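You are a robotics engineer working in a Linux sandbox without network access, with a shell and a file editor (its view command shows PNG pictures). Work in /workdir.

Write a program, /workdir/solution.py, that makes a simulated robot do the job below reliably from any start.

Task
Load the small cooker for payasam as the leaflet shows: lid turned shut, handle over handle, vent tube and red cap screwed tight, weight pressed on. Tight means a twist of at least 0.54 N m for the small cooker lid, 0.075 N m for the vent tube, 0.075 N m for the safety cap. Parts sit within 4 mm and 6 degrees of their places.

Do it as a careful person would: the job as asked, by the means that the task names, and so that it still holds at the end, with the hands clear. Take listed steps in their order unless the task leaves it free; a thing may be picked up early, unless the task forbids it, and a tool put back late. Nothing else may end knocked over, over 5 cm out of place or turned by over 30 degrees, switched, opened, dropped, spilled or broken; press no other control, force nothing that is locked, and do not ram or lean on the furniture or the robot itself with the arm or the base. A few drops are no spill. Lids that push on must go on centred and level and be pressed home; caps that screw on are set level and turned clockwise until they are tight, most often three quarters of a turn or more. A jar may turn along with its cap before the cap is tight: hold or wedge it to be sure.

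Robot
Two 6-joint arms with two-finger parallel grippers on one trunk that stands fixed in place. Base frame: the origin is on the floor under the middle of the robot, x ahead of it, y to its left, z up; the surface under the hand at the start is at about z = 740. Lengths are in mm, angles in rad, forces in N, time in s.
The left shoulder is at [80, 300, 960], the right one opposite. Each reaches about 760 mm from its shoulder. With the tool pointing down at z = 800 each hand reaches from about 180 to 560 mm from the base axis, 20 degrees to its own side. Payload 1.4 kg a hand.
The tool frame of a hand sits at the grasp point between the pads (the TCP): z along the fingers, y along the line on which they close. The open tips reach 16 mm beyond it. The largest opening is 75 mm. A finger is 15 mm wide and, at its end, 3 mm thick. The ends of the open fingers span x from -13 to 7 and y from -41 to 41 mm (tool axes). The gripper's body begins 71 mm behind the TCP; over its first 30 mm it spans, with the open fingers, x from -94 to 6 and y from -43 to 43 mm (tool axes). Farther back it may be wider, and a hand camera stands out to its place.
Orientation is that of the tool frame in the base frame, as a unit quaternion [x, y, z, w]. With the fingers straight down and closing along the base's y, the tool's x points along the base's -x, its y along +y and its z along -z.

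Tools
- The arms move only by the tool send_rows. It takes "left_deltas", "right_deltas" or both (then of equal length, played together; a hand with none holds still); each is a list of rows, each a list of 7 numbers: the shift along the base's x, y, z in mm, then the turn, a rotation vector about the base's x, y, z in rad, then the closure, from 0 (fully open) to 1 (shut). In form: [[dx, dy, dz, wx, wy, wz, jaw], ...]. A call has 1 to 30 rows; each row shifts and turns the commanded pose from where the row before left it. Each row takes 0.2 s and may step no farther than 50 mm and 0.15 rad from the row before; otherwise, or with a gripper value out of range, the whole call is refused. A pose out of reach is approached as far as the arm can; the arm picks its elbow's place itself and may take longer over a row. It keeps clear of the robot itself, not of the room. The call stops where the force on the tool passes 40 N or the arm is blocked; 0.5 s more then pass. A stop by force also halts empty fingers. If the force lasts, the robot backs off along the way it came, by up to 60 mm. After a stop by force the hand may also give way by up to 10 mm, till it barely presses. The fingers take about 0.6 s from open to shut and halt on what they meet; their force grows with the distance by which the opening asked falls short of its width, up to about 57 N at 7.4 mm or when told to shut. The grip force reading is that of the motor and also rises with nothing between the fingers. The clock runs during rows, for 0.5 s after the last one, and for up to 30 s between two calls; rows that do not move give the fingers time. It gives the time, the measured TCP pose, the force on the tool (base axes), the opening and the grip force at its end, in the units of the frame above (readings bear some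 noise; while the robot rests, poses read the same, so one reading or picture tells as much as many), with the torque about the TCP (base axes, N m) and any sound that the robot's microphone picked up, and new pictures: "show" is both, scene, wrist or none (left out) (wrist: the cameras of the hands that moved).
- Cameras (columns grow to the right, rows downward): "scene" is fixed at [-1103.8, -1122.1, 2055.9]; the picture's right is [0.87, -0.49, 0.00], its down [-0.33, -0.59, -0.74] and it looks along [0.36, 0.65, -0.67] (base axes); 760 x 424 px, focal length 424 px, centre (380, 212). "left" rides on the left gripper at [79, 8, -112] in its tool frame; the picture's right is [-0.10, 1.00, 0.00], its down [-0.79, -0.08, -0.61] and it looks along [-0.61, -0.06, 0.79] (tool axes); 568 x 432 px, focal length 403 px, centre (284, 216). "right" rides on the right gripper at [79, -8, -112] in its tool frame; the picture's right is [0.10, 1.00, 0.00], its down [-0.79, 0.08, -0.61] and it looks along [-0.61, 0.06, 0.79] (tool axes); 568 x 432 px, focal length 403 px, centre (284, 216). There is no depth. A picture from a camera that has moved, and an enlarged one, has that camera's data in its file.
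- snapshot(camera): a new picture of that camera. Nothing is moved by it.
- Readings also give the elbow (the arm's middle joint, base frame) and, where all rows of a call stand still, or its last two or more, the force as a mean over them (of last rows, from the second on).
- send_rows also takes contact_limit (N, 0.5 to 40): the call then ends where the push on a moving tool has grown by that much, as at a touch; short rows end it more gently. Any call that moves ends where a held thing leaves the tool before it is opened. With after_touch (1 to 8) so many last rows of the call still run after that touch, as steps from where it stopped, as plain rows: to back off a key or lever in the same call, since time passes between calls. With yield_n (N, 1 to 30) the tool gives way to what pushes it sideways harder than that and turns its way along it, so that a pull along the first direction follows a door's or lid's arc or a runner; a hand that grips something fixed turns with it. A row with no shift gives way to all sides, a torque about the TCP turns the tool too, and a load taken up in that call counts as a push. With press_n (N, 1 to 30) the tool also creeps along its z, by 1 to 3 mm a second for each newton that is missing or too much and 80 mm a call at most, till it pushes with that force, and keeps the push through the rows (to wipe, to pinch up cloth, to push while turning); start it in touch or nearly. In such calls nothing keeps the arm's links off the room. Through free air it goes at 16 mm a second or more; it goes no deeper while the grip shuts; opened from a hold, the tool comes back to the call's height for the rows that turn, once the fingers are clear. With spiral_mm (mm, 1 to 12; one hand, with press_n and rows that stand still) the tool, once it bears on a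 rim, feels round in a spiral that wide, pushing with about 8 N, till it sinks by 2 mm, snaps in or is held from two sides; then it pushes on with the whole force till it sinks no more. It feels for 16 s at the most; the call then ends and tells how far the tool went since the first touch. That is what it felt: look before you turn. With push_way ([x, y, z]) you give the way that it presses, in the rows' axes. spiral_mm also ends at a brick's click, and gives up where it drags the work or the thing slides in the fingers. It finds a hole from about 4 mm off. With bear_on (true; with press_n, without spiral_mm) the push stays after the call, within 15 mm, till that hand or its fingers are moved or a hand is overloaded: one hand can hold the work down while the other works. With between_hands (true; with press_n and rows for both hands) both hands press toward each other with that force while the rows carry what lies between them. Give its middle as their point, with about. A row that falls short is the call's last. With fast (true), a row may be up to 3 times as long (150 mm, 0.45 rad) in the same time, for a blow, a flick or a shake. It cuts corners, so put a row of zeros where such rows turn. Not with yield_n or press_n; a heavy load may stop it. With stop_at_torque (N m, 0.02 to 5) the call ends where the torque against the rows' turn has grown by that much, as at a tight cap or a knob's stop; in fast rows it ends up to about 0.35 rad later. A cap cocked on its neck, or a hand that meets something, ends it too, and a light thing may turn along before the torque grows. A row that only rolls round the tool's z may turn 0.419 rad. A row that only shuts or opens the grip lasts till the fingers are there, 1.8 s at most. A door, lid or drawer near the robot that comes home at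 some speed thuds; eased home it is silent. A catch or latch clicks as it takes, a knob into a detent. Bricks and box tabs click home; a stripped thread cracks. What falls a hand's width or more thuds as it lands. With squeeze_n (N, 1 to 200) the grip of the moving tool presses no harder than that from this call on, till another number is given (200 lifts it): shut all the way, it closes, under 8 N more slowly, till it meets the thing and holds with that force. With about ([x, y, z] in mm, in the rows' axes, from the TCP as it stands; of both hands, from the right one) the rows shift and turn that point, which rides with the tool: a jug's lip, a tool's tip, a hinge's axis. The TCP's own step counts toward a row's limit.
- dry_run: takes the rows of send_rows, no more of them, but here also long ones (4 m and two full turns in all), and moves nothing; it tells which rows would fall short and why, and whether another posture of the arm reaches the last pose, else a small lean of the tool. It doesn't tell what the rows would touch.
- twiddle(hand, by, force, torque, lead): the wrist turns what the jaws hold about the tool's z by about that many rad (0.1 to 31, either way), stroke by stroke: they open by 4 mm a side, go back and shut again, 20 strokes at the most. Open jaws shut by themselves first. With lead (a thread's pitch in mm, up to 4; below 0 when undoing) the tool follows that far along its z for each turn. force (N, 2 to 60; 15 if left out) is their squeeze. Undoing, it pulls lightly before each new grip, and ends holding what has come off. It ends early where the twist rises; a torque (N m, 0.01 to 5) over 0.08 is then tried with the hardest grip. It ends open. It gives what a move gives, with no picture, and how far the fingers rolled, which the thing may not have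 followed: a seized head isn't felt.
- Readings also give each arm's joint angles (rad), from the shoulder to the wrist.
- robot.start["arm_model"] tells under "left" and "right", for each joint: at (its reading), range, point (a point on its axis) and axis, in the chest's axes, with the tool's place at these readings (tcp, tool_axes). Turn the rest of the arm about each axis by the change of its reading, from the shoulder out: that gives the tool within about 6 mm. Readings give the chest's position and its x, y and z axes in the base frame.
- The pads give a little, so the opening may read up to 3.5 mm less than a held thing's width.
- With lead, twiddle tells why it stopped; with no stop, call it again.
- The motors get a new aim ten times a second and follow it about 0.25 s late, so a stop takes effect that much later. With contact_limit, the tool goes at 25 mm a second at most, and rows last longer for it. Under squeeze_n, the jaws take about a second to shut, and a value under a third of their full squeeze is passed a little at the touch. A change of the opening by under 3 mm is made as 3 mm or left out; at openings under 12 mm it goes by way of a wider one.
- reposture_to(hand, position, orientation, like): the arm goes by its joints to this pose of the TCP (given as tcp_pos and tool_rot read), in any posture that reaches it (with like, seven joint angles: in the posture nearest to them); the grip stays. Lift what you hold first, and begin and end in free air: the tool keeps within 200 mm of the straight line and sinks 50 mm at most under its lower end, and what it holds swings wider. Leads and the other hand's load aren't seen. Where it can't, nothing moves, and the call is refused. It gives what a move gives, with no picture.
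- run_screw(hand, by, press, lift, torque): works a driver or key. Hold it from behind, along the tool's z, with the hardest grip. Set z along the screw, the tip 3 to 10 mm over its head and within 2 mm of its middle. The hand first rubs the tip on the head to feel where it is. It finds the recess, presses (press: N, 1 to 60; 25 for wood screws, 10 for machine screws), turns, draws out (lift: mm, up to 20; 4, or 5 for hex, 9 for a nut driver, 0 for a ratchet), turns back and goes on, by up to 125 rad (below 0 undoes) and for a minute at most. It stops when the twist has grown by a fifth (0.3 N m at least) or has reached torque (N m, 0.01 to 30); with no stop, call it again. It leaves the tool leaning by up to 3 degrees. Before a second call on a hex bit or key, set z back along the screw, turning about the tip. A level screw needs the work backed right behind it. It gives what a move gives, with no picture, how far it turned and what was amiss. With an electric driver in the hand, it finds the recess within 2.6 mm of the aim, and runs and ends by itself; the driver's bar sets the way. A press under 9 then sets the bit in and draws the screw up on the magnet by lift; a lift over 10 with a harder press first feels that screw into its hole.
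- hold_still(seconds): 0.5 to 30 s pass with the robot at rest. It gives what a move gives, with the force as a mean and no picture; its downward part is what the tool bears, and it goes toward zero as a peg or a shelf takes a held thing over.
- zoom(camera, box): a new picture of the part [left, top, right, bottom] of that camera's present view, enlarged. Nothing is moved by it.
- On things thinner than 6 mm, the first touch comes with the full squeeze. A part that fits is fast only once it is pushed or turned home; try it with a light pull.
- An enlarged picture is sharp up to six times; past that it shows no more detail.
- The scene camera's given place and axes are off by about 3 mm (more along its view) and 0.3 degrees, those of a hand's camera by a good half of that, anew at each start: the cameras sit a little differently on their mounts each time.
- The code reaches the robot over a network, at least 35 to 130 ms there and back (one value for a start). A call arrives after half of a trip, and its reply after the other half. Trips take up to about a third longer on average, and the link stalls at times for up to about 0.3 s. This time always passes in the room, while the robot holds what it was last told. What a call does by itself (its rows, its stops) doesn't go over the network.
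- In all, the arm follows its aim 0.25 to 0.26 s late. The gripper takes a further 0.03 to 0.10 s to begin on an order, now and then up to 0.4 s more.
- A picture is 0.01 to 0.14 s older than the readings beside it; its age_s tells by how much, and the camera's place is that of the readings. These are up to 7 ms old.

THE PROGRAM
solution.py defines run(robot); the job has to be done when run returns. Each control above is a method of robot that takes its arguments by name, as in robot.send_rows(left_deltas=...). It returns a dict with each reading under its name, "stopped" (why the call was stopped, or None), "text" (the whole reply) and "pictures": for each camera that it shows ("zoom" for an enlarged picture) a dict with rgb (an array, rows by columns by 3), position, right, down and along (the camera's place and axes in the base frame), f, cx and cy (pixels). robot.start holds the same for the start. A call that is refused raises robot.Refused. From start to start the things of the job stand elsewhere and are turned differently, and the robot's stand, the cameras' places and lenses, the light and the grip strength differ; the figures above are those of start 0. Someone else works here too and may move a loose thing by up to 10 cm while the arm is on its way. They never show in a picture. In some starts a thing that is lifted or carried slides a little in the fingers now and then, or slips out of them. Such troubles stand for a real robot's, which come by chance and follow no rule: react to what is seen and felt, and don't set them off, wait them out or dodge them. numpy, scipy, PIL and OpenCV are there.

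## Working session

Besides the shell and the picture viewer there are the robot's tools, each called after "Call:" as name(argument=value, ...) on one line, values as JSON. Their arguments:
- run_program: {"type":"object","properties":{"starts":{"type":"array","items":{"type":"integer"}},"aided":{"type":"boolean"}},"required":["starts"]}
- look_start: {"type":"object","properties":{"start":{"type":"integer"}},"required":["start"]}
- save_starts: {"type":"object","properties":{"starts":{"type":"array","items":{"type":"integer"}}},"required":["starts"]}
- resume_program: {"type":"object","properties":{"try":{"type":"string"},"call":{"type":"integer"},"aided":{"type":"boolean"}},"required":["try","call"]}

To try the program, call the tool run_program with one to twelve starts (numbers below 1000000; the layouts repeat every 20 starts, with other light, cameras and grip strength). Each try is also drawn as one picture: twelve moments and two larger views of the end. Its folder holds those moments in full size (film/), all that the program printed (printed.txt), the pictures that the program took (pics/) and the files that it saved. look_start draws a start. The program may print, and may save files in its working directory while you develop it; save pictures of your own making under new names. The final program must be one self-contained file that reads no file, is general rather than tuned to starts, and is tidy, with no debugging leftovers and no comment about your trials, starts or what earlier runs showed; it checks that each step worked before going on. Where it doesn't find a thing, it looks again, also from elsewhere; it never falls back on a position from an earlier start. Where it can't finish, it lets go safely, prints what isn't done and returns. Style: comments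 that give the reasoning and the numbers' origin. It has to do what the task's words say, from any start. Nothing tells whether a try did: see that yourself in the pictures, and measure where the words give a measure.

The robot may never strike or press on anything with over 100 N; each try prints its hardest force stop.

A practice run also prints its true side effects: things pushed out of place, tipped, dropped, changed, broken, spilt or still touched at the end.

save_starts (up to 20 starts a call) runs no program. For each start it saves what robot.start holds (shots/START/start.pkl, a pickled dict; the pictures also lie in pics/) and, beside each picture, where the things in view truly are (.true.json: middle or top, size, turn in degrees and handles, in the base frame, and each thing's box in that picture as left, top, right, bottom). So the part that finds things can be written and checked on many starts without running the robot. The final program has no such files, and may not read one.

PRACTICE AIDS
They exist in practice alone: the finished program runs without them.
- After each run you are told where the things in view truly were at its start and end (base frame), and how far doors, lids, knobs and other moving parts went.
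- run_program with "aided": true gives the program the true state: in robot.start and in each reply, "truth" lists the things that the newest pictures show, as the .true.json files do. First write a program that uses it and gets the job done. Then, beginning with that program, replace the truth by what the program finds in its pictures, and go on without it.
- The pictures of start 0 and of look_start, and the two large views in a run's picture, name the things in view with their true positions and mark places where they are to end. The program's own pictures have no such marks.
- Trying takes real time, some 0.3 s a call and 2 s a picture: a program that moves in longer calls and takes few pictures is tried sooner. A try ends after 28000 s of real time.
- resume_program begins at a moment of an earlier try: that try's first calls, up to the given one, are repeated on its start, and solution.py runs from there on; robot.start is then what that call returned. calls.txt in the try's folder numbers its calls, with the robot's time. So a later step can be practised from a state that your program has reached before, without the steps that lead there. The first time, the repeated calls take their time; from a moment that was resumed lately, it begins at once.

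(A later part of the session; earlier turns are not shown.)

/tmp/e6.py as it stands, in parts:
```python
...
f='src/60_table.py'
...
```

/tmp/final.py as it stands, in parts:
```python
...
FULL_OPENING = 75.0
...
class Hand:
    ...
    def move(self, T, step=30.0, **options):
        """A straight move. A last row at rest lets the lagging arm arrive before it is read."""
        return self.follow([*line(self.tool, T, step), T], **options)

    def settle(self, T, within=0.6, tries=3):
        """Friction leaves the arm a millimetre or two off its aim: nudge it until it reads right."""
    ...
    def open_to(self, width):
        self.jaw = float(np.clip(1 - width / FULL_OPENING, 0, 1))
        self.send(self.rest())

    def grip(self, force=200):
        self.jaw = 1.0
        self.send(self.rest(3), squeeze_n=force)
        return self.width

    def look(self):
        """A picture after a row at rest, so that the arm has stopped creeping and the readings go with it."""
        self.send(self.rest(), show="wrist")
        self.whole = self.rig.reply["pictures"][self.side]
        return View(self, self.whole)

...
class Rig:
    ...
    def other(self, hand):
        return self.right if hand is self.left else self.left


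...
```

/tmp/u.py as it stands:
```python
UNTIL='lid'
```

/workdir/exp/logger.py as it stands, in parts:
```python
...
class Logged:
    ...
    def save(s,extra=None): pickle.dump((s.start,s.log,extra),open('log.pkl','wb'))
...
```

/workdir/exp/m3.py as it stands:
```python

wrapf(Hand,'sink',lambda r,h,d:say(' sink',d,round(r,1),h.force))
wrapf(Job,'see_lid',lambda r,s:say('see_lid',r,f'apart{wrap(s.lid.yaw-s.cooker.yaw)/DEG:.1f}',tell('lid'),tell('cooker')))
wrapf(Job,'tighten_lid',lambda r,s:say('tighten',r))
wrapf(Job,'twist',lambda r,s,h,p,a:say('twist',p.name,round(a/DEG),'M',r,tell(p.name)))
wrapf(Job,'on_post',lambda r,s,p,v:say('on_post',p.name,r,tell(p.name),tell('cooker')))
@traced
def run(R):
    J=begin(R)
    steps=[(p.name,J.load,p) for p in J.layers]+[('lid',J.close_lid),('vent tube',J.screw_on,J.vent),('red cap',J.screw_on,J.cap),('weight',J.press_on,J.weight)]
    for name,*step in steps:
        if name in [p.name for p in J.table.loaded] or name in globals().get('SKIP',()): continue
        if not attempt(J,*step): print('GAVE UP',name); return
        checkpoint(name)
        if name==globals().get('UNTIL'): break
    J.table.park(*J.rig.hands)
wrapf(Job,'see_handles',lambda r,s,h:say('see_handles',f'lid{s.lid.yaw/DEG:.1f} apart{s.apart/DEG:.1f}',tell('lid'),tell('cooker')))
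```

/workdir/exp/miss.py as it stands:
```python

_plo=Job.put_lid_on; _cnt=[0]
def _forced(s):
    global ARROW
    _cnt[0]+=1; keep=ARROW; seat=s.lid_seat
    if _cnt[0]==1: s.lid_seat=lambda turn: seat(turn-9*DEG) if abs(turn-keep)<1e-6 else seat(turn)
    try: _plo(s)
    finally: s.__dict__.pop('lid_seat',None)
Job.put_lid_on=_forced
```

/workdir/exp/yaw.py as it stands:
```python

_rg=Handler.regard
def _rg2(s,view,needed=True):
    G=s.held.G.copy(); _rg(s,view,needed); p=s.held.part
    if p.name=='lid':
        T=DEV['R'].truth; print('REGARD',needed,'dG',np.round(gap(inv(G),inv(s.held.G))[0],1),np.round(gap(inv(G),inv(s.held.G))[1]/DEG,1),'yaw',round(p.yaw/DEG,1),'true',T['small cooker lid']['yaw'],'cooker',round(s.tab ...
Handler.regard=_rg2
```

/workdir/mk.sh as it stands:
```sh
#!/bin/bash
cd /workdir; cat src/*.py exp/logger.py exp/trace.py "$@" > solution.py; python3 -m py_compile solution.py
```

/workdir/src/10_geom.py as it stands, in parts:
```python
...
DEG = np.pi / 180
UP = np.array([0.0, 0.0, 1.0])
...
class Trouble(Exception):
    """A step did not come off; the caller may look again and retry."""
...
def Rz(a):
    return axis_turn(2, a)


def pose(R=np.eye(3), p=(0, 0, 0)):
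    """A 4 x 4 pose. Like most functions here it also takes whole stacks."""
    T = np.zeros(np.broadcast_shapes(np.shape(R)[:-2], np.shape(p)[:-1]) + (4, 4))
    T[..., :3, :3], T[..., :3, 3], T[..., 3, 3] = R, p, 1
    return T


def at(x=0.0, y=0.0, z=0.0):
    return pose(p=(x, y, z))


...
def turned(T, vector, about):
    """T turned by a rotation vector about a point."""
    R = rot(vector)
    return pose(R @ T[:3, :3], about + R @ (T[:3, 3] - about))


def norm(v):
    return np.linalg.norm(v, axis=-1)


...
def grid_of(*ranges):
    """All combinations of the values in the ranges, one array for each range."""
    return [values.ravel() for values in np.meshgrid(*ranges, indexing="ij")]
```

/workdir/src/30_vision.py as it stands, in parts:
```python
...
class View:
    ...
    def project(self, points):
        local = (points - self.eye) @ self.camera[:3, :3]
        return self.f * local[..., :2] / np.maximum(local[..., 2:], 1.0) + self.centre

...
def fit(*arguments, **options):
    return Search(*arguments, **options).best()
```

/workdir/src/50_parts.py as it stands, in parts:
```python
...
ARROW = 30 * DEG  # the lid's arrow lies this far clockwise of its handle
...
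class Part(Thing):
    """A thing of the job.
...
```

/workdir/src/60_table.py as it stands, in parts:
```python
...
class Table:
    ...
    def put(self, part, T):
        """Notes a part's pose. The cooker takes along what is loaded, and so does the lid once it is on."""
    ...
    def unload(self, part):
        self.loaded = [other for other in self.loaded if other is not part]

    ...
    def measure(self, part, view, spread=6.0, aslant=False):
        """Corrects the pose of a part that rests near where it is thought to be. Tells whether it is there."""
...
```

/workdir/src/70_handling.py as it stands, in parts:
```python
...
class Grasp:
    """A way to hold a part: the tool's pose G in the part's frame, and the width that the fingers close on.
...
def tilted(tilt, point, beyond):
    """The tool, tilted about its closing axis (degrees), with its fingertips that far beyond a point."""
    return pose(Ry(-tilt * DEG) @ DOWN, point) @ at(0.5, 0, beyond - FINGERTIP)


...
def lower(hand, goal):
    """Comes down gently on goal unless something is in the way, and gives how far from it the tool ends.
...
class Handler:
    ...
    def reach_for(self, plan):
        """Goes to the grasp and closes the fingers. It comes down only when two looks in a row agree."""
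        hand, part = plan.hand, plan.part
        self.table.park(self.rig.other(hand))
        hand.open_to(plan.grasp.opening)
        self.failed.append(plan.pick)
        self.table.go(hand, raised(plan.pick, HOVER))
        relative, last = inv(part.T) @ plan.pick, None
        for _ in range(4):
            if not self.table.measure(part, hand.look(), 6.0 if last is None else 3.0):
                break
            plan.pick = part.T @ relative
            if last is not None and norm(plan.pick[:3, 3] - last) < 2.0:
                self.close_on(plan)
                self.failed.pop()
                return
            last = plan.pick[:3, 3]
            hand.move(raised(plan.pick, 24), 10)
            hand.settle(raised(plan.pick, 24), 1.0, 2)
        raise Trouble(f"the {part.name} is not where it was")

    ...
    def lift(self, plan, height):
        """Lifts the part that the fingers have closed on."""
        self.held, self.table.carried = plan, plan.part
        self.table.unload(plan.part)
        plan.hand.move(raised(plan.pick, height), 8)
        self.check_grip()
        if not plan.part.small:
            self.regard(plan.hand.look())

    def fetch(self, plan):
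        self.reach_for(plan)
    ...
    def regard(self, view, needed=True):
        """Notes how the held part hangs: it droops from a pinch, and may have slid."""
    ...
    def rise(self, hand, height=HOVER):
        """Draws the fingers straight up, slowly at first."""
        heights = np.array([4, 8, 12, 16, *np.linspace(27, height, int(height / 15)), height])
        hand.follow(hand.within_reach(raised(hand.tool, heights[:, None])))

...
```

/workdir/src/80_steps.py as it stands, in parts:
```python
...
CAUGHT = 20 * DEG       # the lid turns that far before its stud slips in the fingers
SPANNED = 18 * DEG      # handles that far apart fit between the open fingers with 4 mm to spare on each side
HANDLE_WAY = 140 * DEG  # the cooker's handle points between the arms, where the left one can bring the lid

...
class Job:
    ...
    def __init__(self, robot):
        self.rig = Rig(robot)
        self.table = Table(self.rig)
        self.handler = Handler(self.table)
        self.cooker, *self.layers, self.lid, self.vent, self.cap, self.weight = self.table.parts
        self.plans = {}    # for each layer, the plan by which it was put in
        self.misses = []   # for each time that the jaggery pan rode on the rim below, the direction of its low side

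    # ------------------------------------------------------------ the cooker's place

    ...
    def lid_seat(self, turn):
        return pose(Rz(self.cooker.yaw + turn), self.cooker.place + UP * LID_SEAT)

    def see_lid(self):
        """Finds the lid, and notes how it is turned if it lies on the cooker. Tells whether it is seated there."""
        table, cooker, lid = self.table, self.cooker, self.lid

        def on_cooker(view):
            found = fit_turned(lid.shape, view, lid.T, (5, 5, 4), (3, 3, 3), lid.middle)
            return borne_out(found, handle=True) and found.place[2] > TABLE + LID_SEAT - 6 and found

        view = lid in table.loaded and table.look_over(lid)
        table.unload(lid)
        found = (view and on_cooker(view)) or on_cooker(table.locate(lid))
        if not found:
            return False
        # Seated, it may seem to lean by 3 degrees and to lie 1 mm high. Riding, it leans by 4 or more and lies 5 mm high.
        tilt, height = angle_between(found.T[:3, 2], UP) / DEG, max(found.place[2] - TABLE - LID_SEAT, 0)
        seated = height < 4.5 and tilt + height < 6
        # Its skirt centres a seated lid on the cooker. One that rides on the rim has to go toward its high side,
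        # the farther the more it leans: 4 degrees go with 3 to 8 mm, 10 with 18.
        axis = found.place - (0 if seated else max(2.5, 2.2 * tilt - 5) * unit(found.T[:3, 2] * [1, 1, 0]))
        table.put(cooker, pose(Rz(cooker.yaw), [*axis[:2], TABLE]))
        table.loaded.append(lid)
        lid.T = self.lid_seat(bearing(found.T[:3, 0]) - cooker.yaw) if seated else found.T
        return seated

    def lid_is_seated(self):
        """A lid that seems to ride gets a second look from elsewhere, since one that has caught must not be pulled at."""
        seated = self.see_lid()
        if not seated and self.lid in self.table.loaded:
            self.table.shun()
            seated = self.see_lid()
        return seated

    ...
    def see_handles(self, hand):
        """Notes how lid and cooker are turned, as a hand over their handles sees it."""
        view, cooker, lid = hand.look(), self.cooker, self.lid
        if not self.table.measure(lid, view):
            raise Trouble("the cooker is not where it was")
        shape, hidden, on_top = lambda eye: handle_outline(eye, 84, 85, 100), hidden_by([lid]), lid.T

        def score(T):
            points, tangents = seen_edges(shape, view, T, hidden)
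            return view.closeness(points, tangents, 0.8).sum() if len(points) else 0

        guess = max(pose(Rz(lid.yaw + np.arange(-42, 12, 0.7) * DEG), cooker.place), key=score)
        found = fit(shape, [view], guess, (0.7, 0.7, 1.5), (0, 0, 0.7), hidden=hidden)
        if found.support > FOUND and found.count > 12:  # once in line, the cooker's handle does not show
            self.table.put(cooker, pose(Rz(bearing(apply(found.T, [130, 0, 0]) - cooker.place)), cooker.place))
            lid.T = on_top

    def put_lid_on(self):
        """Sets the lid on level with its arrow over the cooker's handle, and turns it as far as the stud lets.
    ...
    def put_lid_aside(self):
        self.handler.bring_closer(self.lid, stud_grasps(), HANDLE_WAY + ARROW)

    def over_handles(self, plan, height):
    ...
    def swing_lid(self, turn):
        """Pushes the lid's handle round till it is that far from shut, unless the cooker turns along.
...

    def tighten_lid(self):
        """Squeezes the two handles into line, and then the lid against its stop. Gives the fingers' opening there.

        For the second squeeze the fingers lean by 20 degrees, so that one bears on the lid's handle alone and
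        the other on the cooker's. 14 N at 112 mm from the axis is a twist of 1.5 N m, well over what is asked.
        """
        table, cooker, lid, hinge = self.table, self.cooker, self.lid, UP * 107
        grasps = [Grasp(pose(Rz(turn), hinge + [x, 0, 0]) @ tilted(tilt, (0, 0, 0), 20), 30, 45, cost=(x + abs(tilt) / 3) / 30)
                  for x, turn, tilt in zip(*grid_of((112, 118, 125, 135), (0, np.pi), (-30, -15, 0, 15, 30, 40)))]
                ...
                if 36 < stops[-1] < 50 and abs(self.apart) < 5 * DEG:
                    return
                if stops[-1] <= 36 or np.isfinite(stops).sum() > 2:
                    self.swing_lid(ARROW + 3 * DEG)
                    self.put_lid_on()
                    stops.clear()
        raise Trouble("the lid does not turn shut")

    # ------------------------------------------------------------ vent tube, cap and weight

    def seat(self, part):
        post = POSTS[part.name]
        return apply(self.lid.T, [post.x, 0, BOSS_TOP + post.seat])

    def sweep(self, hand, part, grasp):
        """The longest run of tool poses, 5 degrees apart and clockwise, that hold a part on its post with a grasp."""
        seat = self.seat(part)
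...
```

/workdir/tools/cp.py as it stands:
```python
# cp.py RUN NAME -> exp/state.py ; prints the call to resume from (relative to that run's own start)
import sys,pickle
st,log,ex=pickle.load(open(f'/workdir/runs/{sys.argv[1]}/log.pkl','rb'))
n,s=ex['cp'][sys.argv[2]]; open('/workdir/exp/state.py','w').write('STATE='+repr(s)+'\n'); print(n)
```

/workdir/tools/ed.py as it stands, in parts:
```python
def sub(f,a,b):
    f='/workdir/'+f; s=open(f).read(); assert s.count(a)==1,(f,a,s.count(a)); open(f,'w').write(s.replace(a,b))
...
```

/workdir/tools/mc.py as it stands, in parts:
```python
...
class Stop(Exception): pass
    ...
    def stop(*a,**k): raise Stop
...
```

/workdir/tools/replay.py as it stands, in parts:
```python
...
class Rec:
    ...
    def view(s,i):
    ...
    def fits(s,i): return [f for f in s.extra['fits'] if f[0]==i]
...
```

View /workdir/runs/072_start216/film.png

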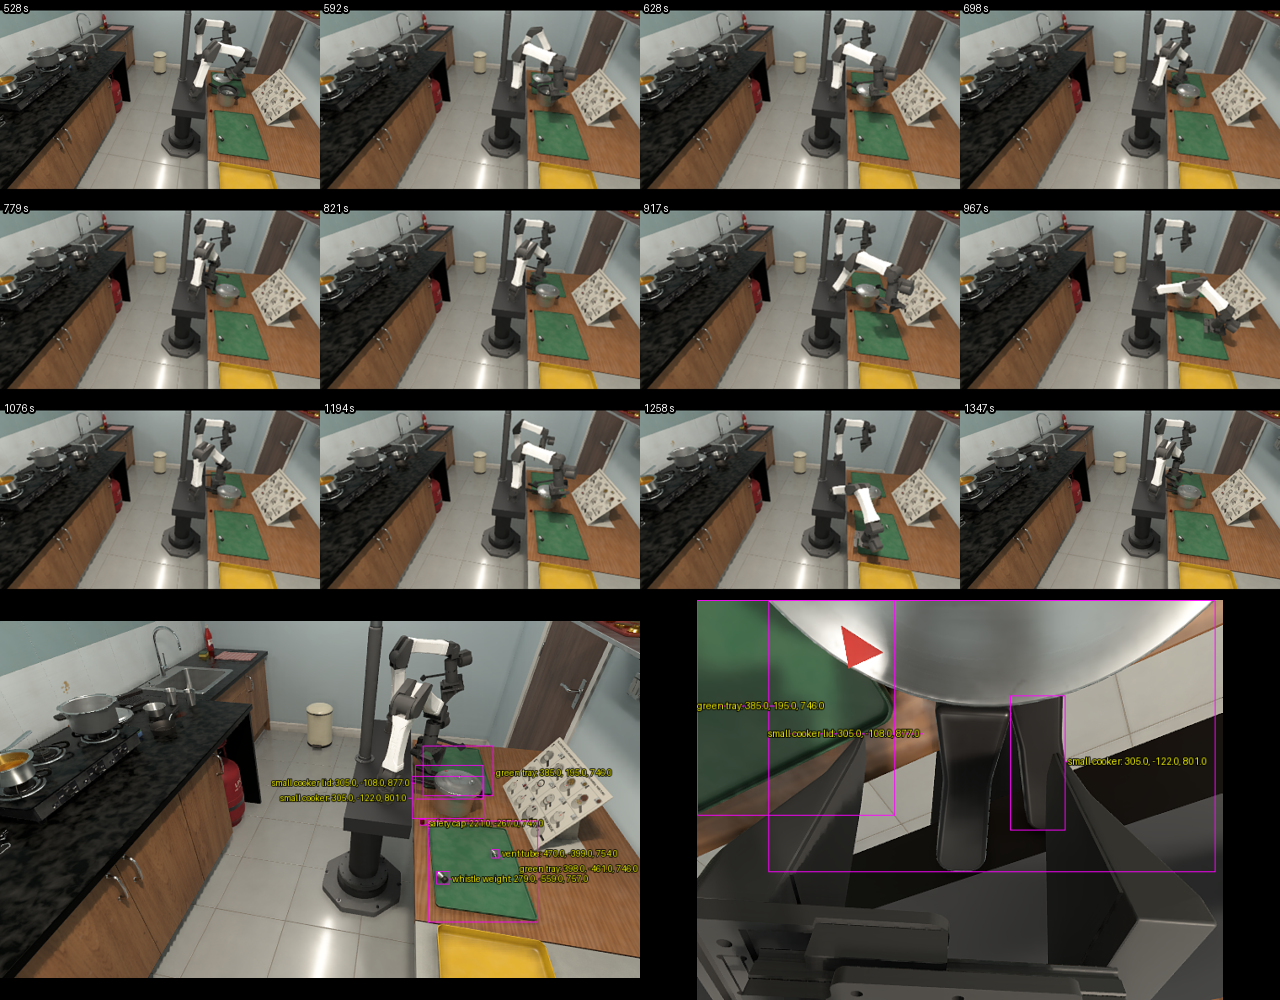

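```bash
cd /workdir && python3 - <<'E'
import sys; sys.path.insert(0,'/workdir/tools')
from replay import *
from PIL import Image
r=Rec('072_start216'); ims=[]
for i in (76,78,134,242):
    v=r.view(i); im=np.ascontiguousarray(v.pixels.astype(np.uint8)); f=r.fits(i)[0]
    ft=fit(lid_shape,[v],f[2],(.3,.3,.3))
    for p,h in zip(v.project(ft.points),ft.hits): cv2.circle(im,tuple(np.round(p).astype(int)),2,(0,255,0) if h else (255,0,0),-1)
    ims.append(im); far=ft.hits[norm((ft.points-ft.place)[:,:2])>97]; print(i,ft.support,len(far),far.mean())
Image.fromarray(np.vstack([np.hstack(ims[:2]),np.hstack(ims[2:])])).save('pics/a.png')
rows=[l.split() for f in('/tmp/reg_a.txt','/tmp/reg_b.txt') for l in open(f)]
for kind in ('vent','weight'):
    th=[x for x in rows if x[2]==kind and x[3]=='there']; ab=[x for x in rows if x[2]==kind and x[3]=='absent' and x[8]=='0']
    print(kind,'there',len(th),'miss now',sum(float(x[5])<=.5 for x in th),'first',sum(float(x[6])<=.5 for x in th),'refit',sum(float(x[7])<=.5 for x in th),'wrong tilt',[(x[0],x[1],x[7],x[10],x[11]) for x in th if abs(float(x[10])-float(x[11]))>8 and float(x[7])>.5])
    print('  absent top first',sorted(float(x[6]) for x in ab)[-6:],'refit',sorted(float(x[7]) for x in ab)[-6:])
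    print('  there low refit',sorted(float(x[7]) for x in th)[:10])
E
```

```text
76 0.5410628019323671 39 0.358974358974359
78 0.417910447761194 32 0.1875
134 0.4845814977973568 56 0.17857142857142858
242 0.4271356783919598 32 0.25
vent there 107 miss now 8 first 10 refit 6 wrong tilt []
  absent top first [0.42, 0.42, 0.43, 0.43, 0.44, 0.49] refit [0.42, 0.43, 0.43, 0.43, 0.44, 0.49]
  there low refit [0.32, 0.34, 0.4, 0.4, 0.43, 0.46, 0.52, 0.54, 0.55, 0.57]
weight there 93 miss now 1 first 1 refit 0 wrong tilt [('052_start130', '747', '0.57', '13', '0')]
  absent top first [0.42, 0.42, 0.44, 0.44, 0.46, 0.48] refit [0.45, 0.46, 0.47, 0.47, 0.48, 0.49]
  there low refit [0.55, 0.57, 0.57, 0.6, 0.6, 0.61, 0.62, 0.62, 0.62, 0.63]
```

View /workdir/pics/a.png

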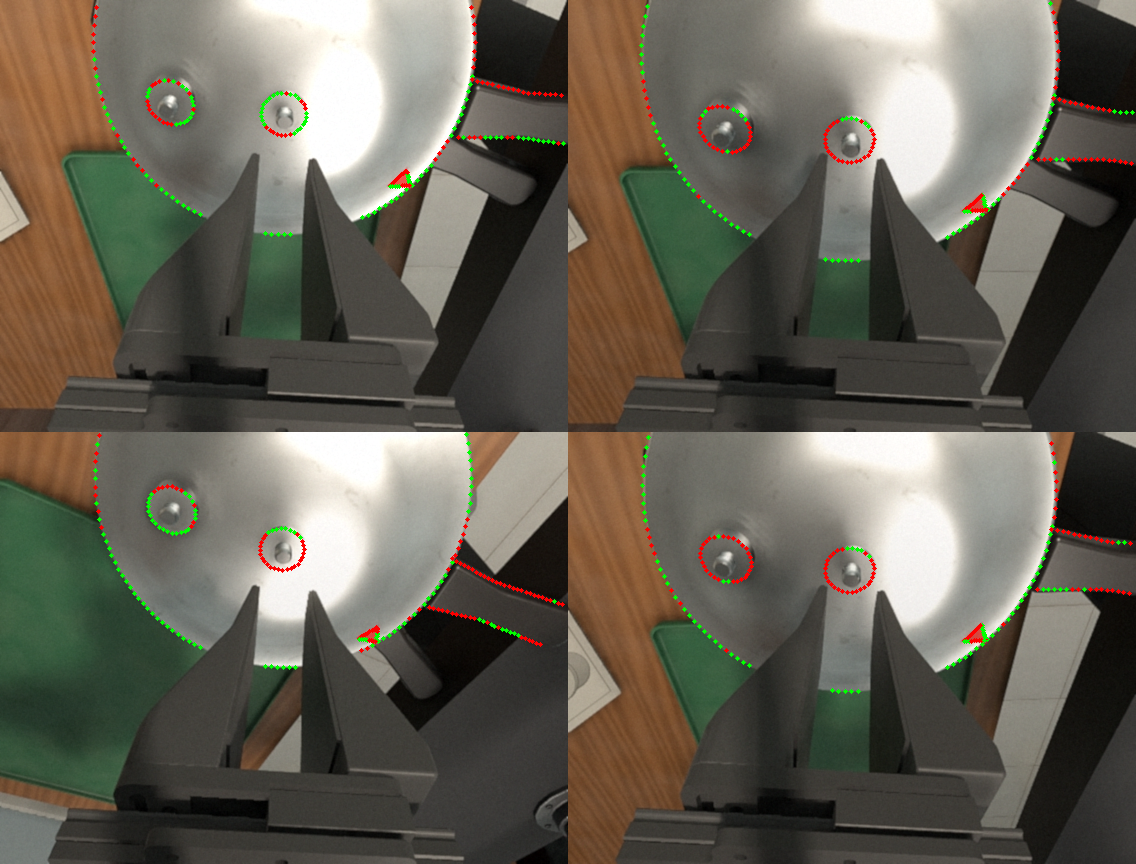

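```bash
cd /workdir && cat > /tmp/e.py <<'E'
import sys; sys.path.insert(0,'/workdir/tools')
from ed import *
f='src/80_steps.py'
between(f,'    def tighten_lid(self):','    # ------------------------------------------------------------ vent tube','''    def squeeze_handles(self, lean):
        """Squeezes the two handles into line, and then past each other. Gives the fingers' opening there, or None.

        For the second squeeze the fingers lean, so that one bears on the lid's handle alone and the other on
        the cooker's. 14 N at 112 mm from the axis is a twist of 1.5 N m, and the cooker can't turn along.
        """
        table, cooker, lid, hinge = self.table, self.cooker, self.lid, UP * 107
        grasps = [Grasp(pose(Rz(turn), hinge + [x, 0, 0]) @ tilted(tilt, (0, 0, 0), 20), 30, 45, cost=(x + abs(tilt) / 3) / 30)
                  for x, turn, tilt in zip(*grid_of((112, 118, 125, 135), (0, np.pi), (-30, -15, 0, 15, 30, 40)))]
        leaning = turned(at(), [lean, 0, 0], hinge)
        both = Part("handles", cooker.solids, cooker.shape, cooker.circles)
        both.T = pose(Rz(cooker.yaw + self.apart / 2), cooker.place)
        plan = self.handler.plan(both, grasps, lambda hand, grasp: ((both.T @ leaning)[None], 0.0), 60, riders=[cooker, *table.loaded])
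        hand = self.over_handles(plan, 65)
        if self.apart > SPANNED + 2 * DEG:
            return None
        between = pose(Rz(cooker.yaw + self.apart / 2), cooker.place)
        if lower(hand, between @ plan.grasp.G) > 5:
            raise Trouble("the fingers don't get round both handles")
        hand.grip(16)
        hand.open_to(60)
        hand.move(between @ leaning @ plan.grasp.G, 5)
        hand.settle(between @ leaning @ plan.grasp.G, 1.0, 2)
        opening = hand.grip(14)
        hand.open_to(FULL_OPENING)
        hand.move(between @ plan.grasp.G, 5)
        table.put(cooker, between)
        lid.T = self.lid_seat(0)
        self.handler.rise(hand, 65)
        self.see_handles(hand)
        return opening

    def reseat_lid(self):
        """Turns the lid back to where it was set on, and sets it on anew. Its stop lies 30 degrees from there."""
        free = self.stops[-1] + ARROW
        if self.apart < max(self.stops[-1], 0) + 3 * DEG:
            self.squeeze_handles(-20 * DEG)
        if self.apart < free:
            self.swing_lid(free + 4 * DEG)
        if self.apart >= free:
            self.put_lid_on()

    def close_lid(self):
        """Gets the lid on and turned against its stop.

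        Leaning by 20 degrees across both handles in line the fingers are 43 mm apart, and 1.85 mm more for each degree
        that the lid stops short. If it meets no stop, it slides on till they are 34 mm apart, which is 5 degrees past.
        """
        for count in range(14):
            if not self.lid_is_seated():
                shifted_in_vain = self.lid in self.table.loaded and count % 4 == 3
                self.put_lid_aside() if shifted_in_vain else self.put_lid_on()
            elif len(self.stops) > 2 or min(self.stops, default=0) < -IN_LINE:
                self.reseat_lid()
            elif self.apart > SPANNED:
                self.swing_lid(ARROW - CAUGHT - 4 * DEG)
            elif opening := self.squeeze_handles(20 * DEG):
                self.stops.append((opening - 43) / 1.85 * DEG)
                if abs(self.stops[-1]) < IN_LINE and abs(self.apart) < 5 * DEG:
                    return
        raise Trouble("the lid does not turn shut")

''')
sub(f,'''HANDLE_WAY = 140''','''IN_LINE = 3.8 * DEG     # a stop of the lid that near the cooker's handle can be told from none, and is well within the task's 6
HANDLE_WAY = 140''')
sub(f,'''the direction of its low side
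''','''the direction of its low side
        self.stops = []    # for each squeeze since the lid was set on, how far short of the cooker's handle it stopped
''')
sub(f,'''        table.loaded.append(lid)
        handler.rise(hand)
''','''        table.loaded.append(lid)
        self.stops.clear()
        handler.rise(hand)
''')
sub(f,'np.arange(-42, 12, 0.7)','np.arange(-42, 20, 0.7)')
g='src/70_handling.py'
sub(g,'''            if not self.table.measure(part, hand.look(), 6.0 if last is None else 3.0):''','''            # On the cooker the lid's handle stands against the dark robot, so its body has to do.
            if not self.table.measure(part, hand.look(), 6.0 if last is None else 3.0, aslant=part in self.table.loaded):''')
sub(g,'''        self.held, self.table.carried = plan, plan.part
        self.table.unload(plan.part)
''','''        self.held, self.table.carried, from_table = plan, plan.part, plan.part not in self.table.loaded
        self.table.unload(plan.part)
''')
sub(g,'''            self.regard(plan.hand.look())

    def fetch''','''            self.regard(plan.hand.look(), needed=from_table)

    def fetch''')
E
python3 /tmp/e.py && sed -i "s/wrapf(Job,'tighten_lid',lambda r,s:say('tighten',r))/wrapf(Job,'squeeze_handles',lambda r,s,l:say('squeeze',l,r))/" exp/m3.py && ./mk.sh exp/state.py exp/yaw.py exp/miss.py /tmp/u.py exp/m3.py; sed -n '/^LID_SEAT/,/^HANDLE_WAY/p' src/80_steps.py
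```

```text
LID_SEAT = 112.0
CAUGHT = 20 * DEG       # the lid turns that far before its stud slips in the fingers
SPANNED = 18 * DEG      # handles that far apart fit between the open fingers with 4 mm to spare on each side
IN_LINE = 3.8 * DEG     # a stop of the lid that near the cooker's handle can be told from none, and is well within the task's 6
HANDLE_WAY = 140 * DEG  # the cooker's handle points between the arms, where the left one can bring the lid
```

Call:
resume_program(try="067_start216", call=251, aided=true)

```text
start 216: the program ran to its end; ended at 948 s after 187 calls; force stops 0; side effects: none; picture: runs/073_start216/film.png
truly, at the start (base frame, mm): small cooker middle [395.0, -132.0, 801.0], turned -178.0 degrees; cooker grid middle [514.0, 56.0, 753.0], turned 85.0 degrees; dal pan middle [320.0, -323.0, 762.0], turned 91.0 degrees; jaggery pan middle [470.0, -319.0, 762.0], turned 91.0 degrees; pan cover middle [305.0, 55.0, 757.0], turned 90.0 degrees; rubber gasket middle [438.0, -525.0, 749.0], turned 9.0 degrees; small cooker lid middle [390.0, 275.0, 769.0], turned 0.0 degrees; vent tube middle [471.0, -399.0, 754.0], turned 103.0 degrees; safety cap middle [221.0, -267.0, 747.0], turned -180.0 degrees; whistle weight middle [281.0, -557.0, 756.0], turned -52.0 degrees; green tray middle [385.0, 195.0, 746.0], turned -90.0 degrees; green tray middle [398.0, -461.0, 746.0], turned -89.0 degrees
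truly, at the end (base frame, mm): small cooker middle [303.0, -94.0, 801.0], turned 149.0 degrees; small cooker lid middle [299.0, -91.0, 877.0], turned 148.0 degrees; vent tube middle [470.0, -399.0, 754.0], turned -166.0 degrees; safety cap middle [221.0, -267.0, 747.0], turned -180.0 degrees; whistle weight middle [279.0, -559.0, 757.0], turned -142.0 degrees; green tray middle [398.0, -461.0, 746.0], turned -89.0 degrees; green tray middle [385.0, 195.0, 746.0], turned -90.0 degrees
REGARD True dG [ 0.4 -0.1 -0.8] [ 0.2 -0.1  0.3] yaw 0.5 true 0.0 cooker 140.1 140.0
REGARD False dG [ 0.5  0.3 -0.4] [ 0.1 -0.1  0.7] yaw 161.0 true 161.0 cooker 140.1 140.0
Trouble: the lid is not where it was.
REGARD False dG [0.4 0.4 0.9] [-0.1 -0.6 -0.2] yaw 172.7 true 173.0 cooker 145.6 146.0
REGARD False dG [-0.  -0.1 -0. ] [-0.2 -0.  -0.2] yaw 175.4 true 175.0 cooker 145.6 146.0
```

```bash
cd /workdir && grep '^#' runs/073_start216/log.txt | grep -v "fit see_handles\|on_cooker" | cut -c1-170 | sed -n 16,110p
```

```text
# 24  lower 0.4 [-0.1 -0.3  0.9]
# 25  sink 3 1.4 [-0.3 -0.3  9.2]
# 26  grip 6.7 [0.  0.4 7.2]
# 28  fit regard lid l s0.59 n98 d[ 0.06 -1.53  0.68] tilt0.6 err[ 1.51 -0.42  0.75]
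# 28  fit regard lid l s0.62 n106 d[ 0.08 -0.67  0.53] tilt0.6 err[1.53 0.43 0.6 ]
# 28  fit regard lid l s0.61 n103 d[ 0.03 -0.78  0.49] tilt0.6 err[1.48 0.32 0.56]
# 31  fit regard lid l s0.70 n117 d[0.43 0.48 0.22] tilt1.1 err[ 0.39  1.01 -0.03]
# 36  lower 1.9 [ 2.2 -1.   3.5]
# 44 see_lid True apart15.6 TRUE[  0.14  -0.08 112.  ] y156 t0 TRUE[ 341.71 -110.45  740.  ] y140 t0
# 44 plan handles right -1.16 pick[249. -53. 843.] z[ 0.  0. -1.] place[248. -54. 844.] z[-0.18 -0.29 -0.94] w30
# 48  fit fit_large lid r s0.60 n76 d[1.56 0.64 3.2 ] tilt0.0 err[ 3.28 -1.34  3.2 ]
# 48 see_handles lid156.1 apart16.1 TRUE[  0.14  -0.08 112.  ] y156 t0 TRUE[ 341.71 -110.45  740.  ] y140 t0
# 52  lower 0.4 [ 0.8 -0.3  0.5]
# 53  grip 31.8 [0.5 2.5 0.2]
# 57  grip 33.7 [0.2 1.8 0.3]
# 61  fit fit_large lid r s0.62 n74 d[-1.57 -4.31 -0.53] tilt0.0 err[ 3.26 -1.97 -0.53]
# 61 see_handles lid141.2 apart-4.9 TRUE[ -0.1   -0.33 112.  ] y141 t0 TRUE[ 340.4  -113.88  740.  ] y146 t0
# 61 squeeze 0.3490658503988659 33.7
# 65 see_lid True apart-5.3 TRUE[ -0.1   -0.33 112.  ] y141 t0 TRUE[ 340.4  -113.88  740.  ] y146 t0
# 65 plan handles right -0.90 pick[252. -50. 843.] z[-0.21  0.15 -0.97] place[253. -49. 844.] z[-0.01  0.42 -0.91] w30
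# 69  fit fit_large lid r s0.56 n64 d[2.23 1.24 3.96] tilt0.0 err[ 4.26 -1.63  3.96]
# 69 see_handles lid141.8 apart-4.5 TRUE[ -0.1   -0.33 112.  ] y141 t0 TRUE[ 340.4  -113.88  740.  ] y146 t0
# 73  lower 0.5 [0.2 0.2 0.9]
# 74  grip 30.0 [ 0.  -0.6 -0.2]
# 77  grip 33.7 [1.5 0.7 1.1]
# 81  fit fit_large lid r s0.54 n67 d[-0.78 -0.8   3.08] tilt0.0 err[ 2.64 -2.91  3.08]
# 81 see_handles lid148.7 apart5.2 TRUE[ -0.4   -0.62 112.  ] y149 t0 TRUE[ 341.55 -113.1   740.  ] y144 t0
# 81 squeeze -0.3490658503988659 33.7
# 81 plan lid right 3.00 pick[224. -44. 876.] z[-0.  0. -1.] place[204. -98. 876.] z[ 0.  0. -1.] w30.0
# 85  fit fit_large lid r s0.67 n76 d[-0.61  2.72  2.96] tilt0.0 err[ 2.02 -0.19  2.96]
# 85 see_handles lid149.1 apart5.2 TRUE[ -0.4   -0.62 112.  ] y149 t0 TRUE[ 341.55 -113.1   740.  ] y144 t0
# 90  lower 1.0 [-0.3 -0.4  1.2]
# 95  fit fit_large lid r s0.64 n72 d[-1.4 -1.9 -0.1] tilt0.0 err[ 1.5  -1.47 -0.1 ]
# 95 see_handles lid170.0 apart24.4 TRUE[ -0.13  -0.46 112.  ] y170 t0 TRUE[ 340.4  -113.88  740.  ] y146 t0
# 98 see_lid True apart24.2 TRUE[ -0.13  -0.46 112.  ] y170 t0 TRUE[ 340.4  -113.88  740.  ] y146 t0
# 98 plan lid right 3.00 pick[203. -92. 876.] z[ 0.  0. -1.] place[ 201. -104.  876.] z[ 0.  0. -1.] w30.0
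# 101  fit fit_large lid r s0.67 n76 d[ 0.8   1.2  -0.34] tilt0.0 err[ 1.68 -1.29 -0.34]
# 101 see_handles lid170.0 apart24.5 TRUE[ -0.13  -0.46 112.  ] y170 t0 TRUE[ 340.4  -113.88  740.  ] y146 t0
# 106  lower 0.8 [-1.1  0.5  0.2]
# 111  fit fit_large lid r s0.64 n72 d[ 0.35 -0.09  0.17] tilt0.0 err[ 2.66 -0.87  0.17]
# 111 see_handles lid172.7 apart27.1 TRUE[ -0.76  -0.97 112.  ] y173 t0 TRUE[ 340.4  -113.88  740.  ] y146 t0
# 111 plan lid right 2.44 pick[ 342. -116.  910.] z[-0.  0. -1.] place[ 342. -116.  910.] z[ 0.  0. -1.] w7.8
# 114  fit fit_large body r s0.45 n76 d[ 1.06 -0.16 -1.15] tilt0.0 
# 118  fit fit_large body r s0.39 n66 d[-0.34 -0.67 -0.25] tilt0.0 
# 118 TROUBLE the lid is not where it was
# 122 see_lid True apart26.8 TRUE[ -0.76  -0.97 112.  ] y173 t0 TRUE[ 340.4  -113.88  740.  ] y146 t0
# 122 plan lid right 2.34 pick[ 342. -115.  910.] z[ 0.  0. -1.] place[ 342. -115.  910.] z[ 0.  0. -1.] w7.8
# 126  fit fit_large body r s0.70 n100 d[ 1.24 -1.62 -2.42] tilt0.0 
# 128  fit fit_large body r s0.65 n92 d[-0.05  0.16 -0.76] tilt0.0 
# 131  lower 1.0 [0.4 0.2 6.6]
# 132  sink 3 0.8 [ 2.6 -1.  12.4]
# 133  grip 6.7 [ 1.6  0.1 10.2]
# 135  fit regard lid r s0.74 n95 d[ 0.2   0.49 -0.87] tilt1.3 err[ 2.72 -2.76  1.6 ]
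# 137  fit regard lid r s0.70 n90 d[-0.08 -0.07  0.04] tilt0.8 err[ 2.26 -2.22  0.59]
# 143  lower 2.3 [0.7 0.6 8. ]
# 150 see_lid True apart23.3 TRUE[ -0.28  -0.28 112.  ] y169 t0 TRUE[ 340.4  -114.88  740.  ] y146 t0
# 150 plan lid right 3.00 pick[205. -89. 876.] z[ 0.  0. -1.] place[219. -49. 876.] z[ 0.  0. -1.] w30.0
# 154  fit fit_large lid r s0.60 n68 d[0.28 0.04 1.23] tilt0.0 err[ 2.92 -0.97  1.23]
# 154 see_handles lid169.2 apart23.7 TRUE[ -0.28  -0.28 112.  ] y169 t0 TRUE[ 340.4  -114.88  740.  ] y146 t0
# 159  lower 0.6 [0.1 0.5 1.2]
# 164  fit fit_large lid r s0.56 n63 d[-1.65  1.99  2.48] tilt0.0 err[ 0.88 -0.16  2.48]
# 164 see_handles lid158.4 apart13.6 TRUE[  0.53   0.51 112.  ] y158 t0 TRUE[ 339.98 -114.49  740.  ] y145 t0
# 168 see_lid True apart13.4 TRUE[  0.53   0.51 112.  ] y158 t0 TRUE[ 339.98 -114.49  740.  ] y145 t0
# 168 plan handles right -1.09 pick[246. -63. 843.] z[ 0.  0. -1.] place[246. -64. 844.] z[-0.16 -0.3  -0.94] w30
# 171  fit fit_large lid r s0.56 n72 d[-0.64  0.53  2.8 ] tilt0.0 err[ 3.09 -1.72  2.8 ]
# 171 see_handles lid158.2 apart13.4 TRUE[  0.53   0.51 112.  ] y158 t0 TRUE[ 339.98 -114.49  740.  ] y145 t0
# 175  lower 0.8 [-0.7  0.9  0.7]
# 176  grip 31.1 [1.6 1.7 0.4]
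# 181  grip 40.3 [ 0.2  1.1 -2. ]
# 185  fit fit_large lid r s0.53 n67 d[ 0.81 -1.86  3.99] tilt0.0 err[ 4.7  -1.12  3.99]
# 185 see_handles lid148.6 apart0.0 TRUE[  0.11  -0.44 112.  ] y148 t0 TRUE[ 339.6  -115.99  740.  ] y149 t0
# 185 squeeze 0.3490658503988659 40.3
# 185 CHECKPOINT lid
```

```bash
cd /workdir && cp exp/state.py exp/state216.py && python3 tools/cp.py 067_start215 lid && echo "UNTIL='vent tube'" > /tmp/u.py && ./mk.sh exp/state.py /tmp/u.py exp/m3.py
```

```text
662
```

Call:
resume_program(try="067_start215", call=662, aided=true)

```text
start 215: the program ran to its end; ended at 1886 s after 116 calls; force stops 0; side effects: none; picture: runs/074_start215/film.png
truly, at the start (base frame, mm): small cooker middle [461.0, -82.0, 801.0], turned -179.0 degrees; cooker grid middle [541.0, 96.0, 753.0], turned 90.0 degrees; dal pan middle [360.0, -277.0, 762.0], turned 93.0 degrees; jaggery pan middle [509.0, -269.0, 762.0], turned 93.0 degrees; pan cover middle [381.0, 95.0, 757.0], turned 90.0 degrees; rubber gasket middle [492.0, -506.0, 749.0], turned -158.0 degrees; small cooker lid middle [459.0, 293.0, 769.0], turned -90.0 degrees; vent tube middle [596.0, -363.0, 754.0], turned 23.0 degrees; safety cap middle [399.0, -367.0, 751.0], turned -136.0 degrees; whistle weight middle [329.0, -443.0, 756.0], turned -15.0 degrees; green tray middle [441.0, -413.0, 746.0], turned -87.0 degrees; green tray middle [460.0, 236.0, 746.0], turned -90.0 degrees
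truly, at the end (base frame, mm): small cooker middle [315.0, -42.0, 801.0], turned 125.0 degrees; small cooker lid middle [312.0, -37.0, 877.0], turned 124.0 degrees; vent tube middle [339.0, -77.0, 909.0], turned 45.0 degrees; safety cap middle [399.0, -367.0, 751.0], turned -136.0 degrees; whistle weight middle [329.0, -444.0, 757.0], turned 44.0 degrees; green tray middle [441.0, -413.0, 746.0], turned -87.0 degrees; green tray middle [460.0, 236.0, 746.0], turned -90.0 degrees
```

```bash
cd /workdir && cat src/*.py > solution.py && python3 -m py_compile solution.py && python3 -m pyflakes solution.py 2>&1 | head; cp solution.py final_v2.py; awk 'length>135' solution.py | wc -l
```

```text
python3.13: No module named pyflakes
2
```

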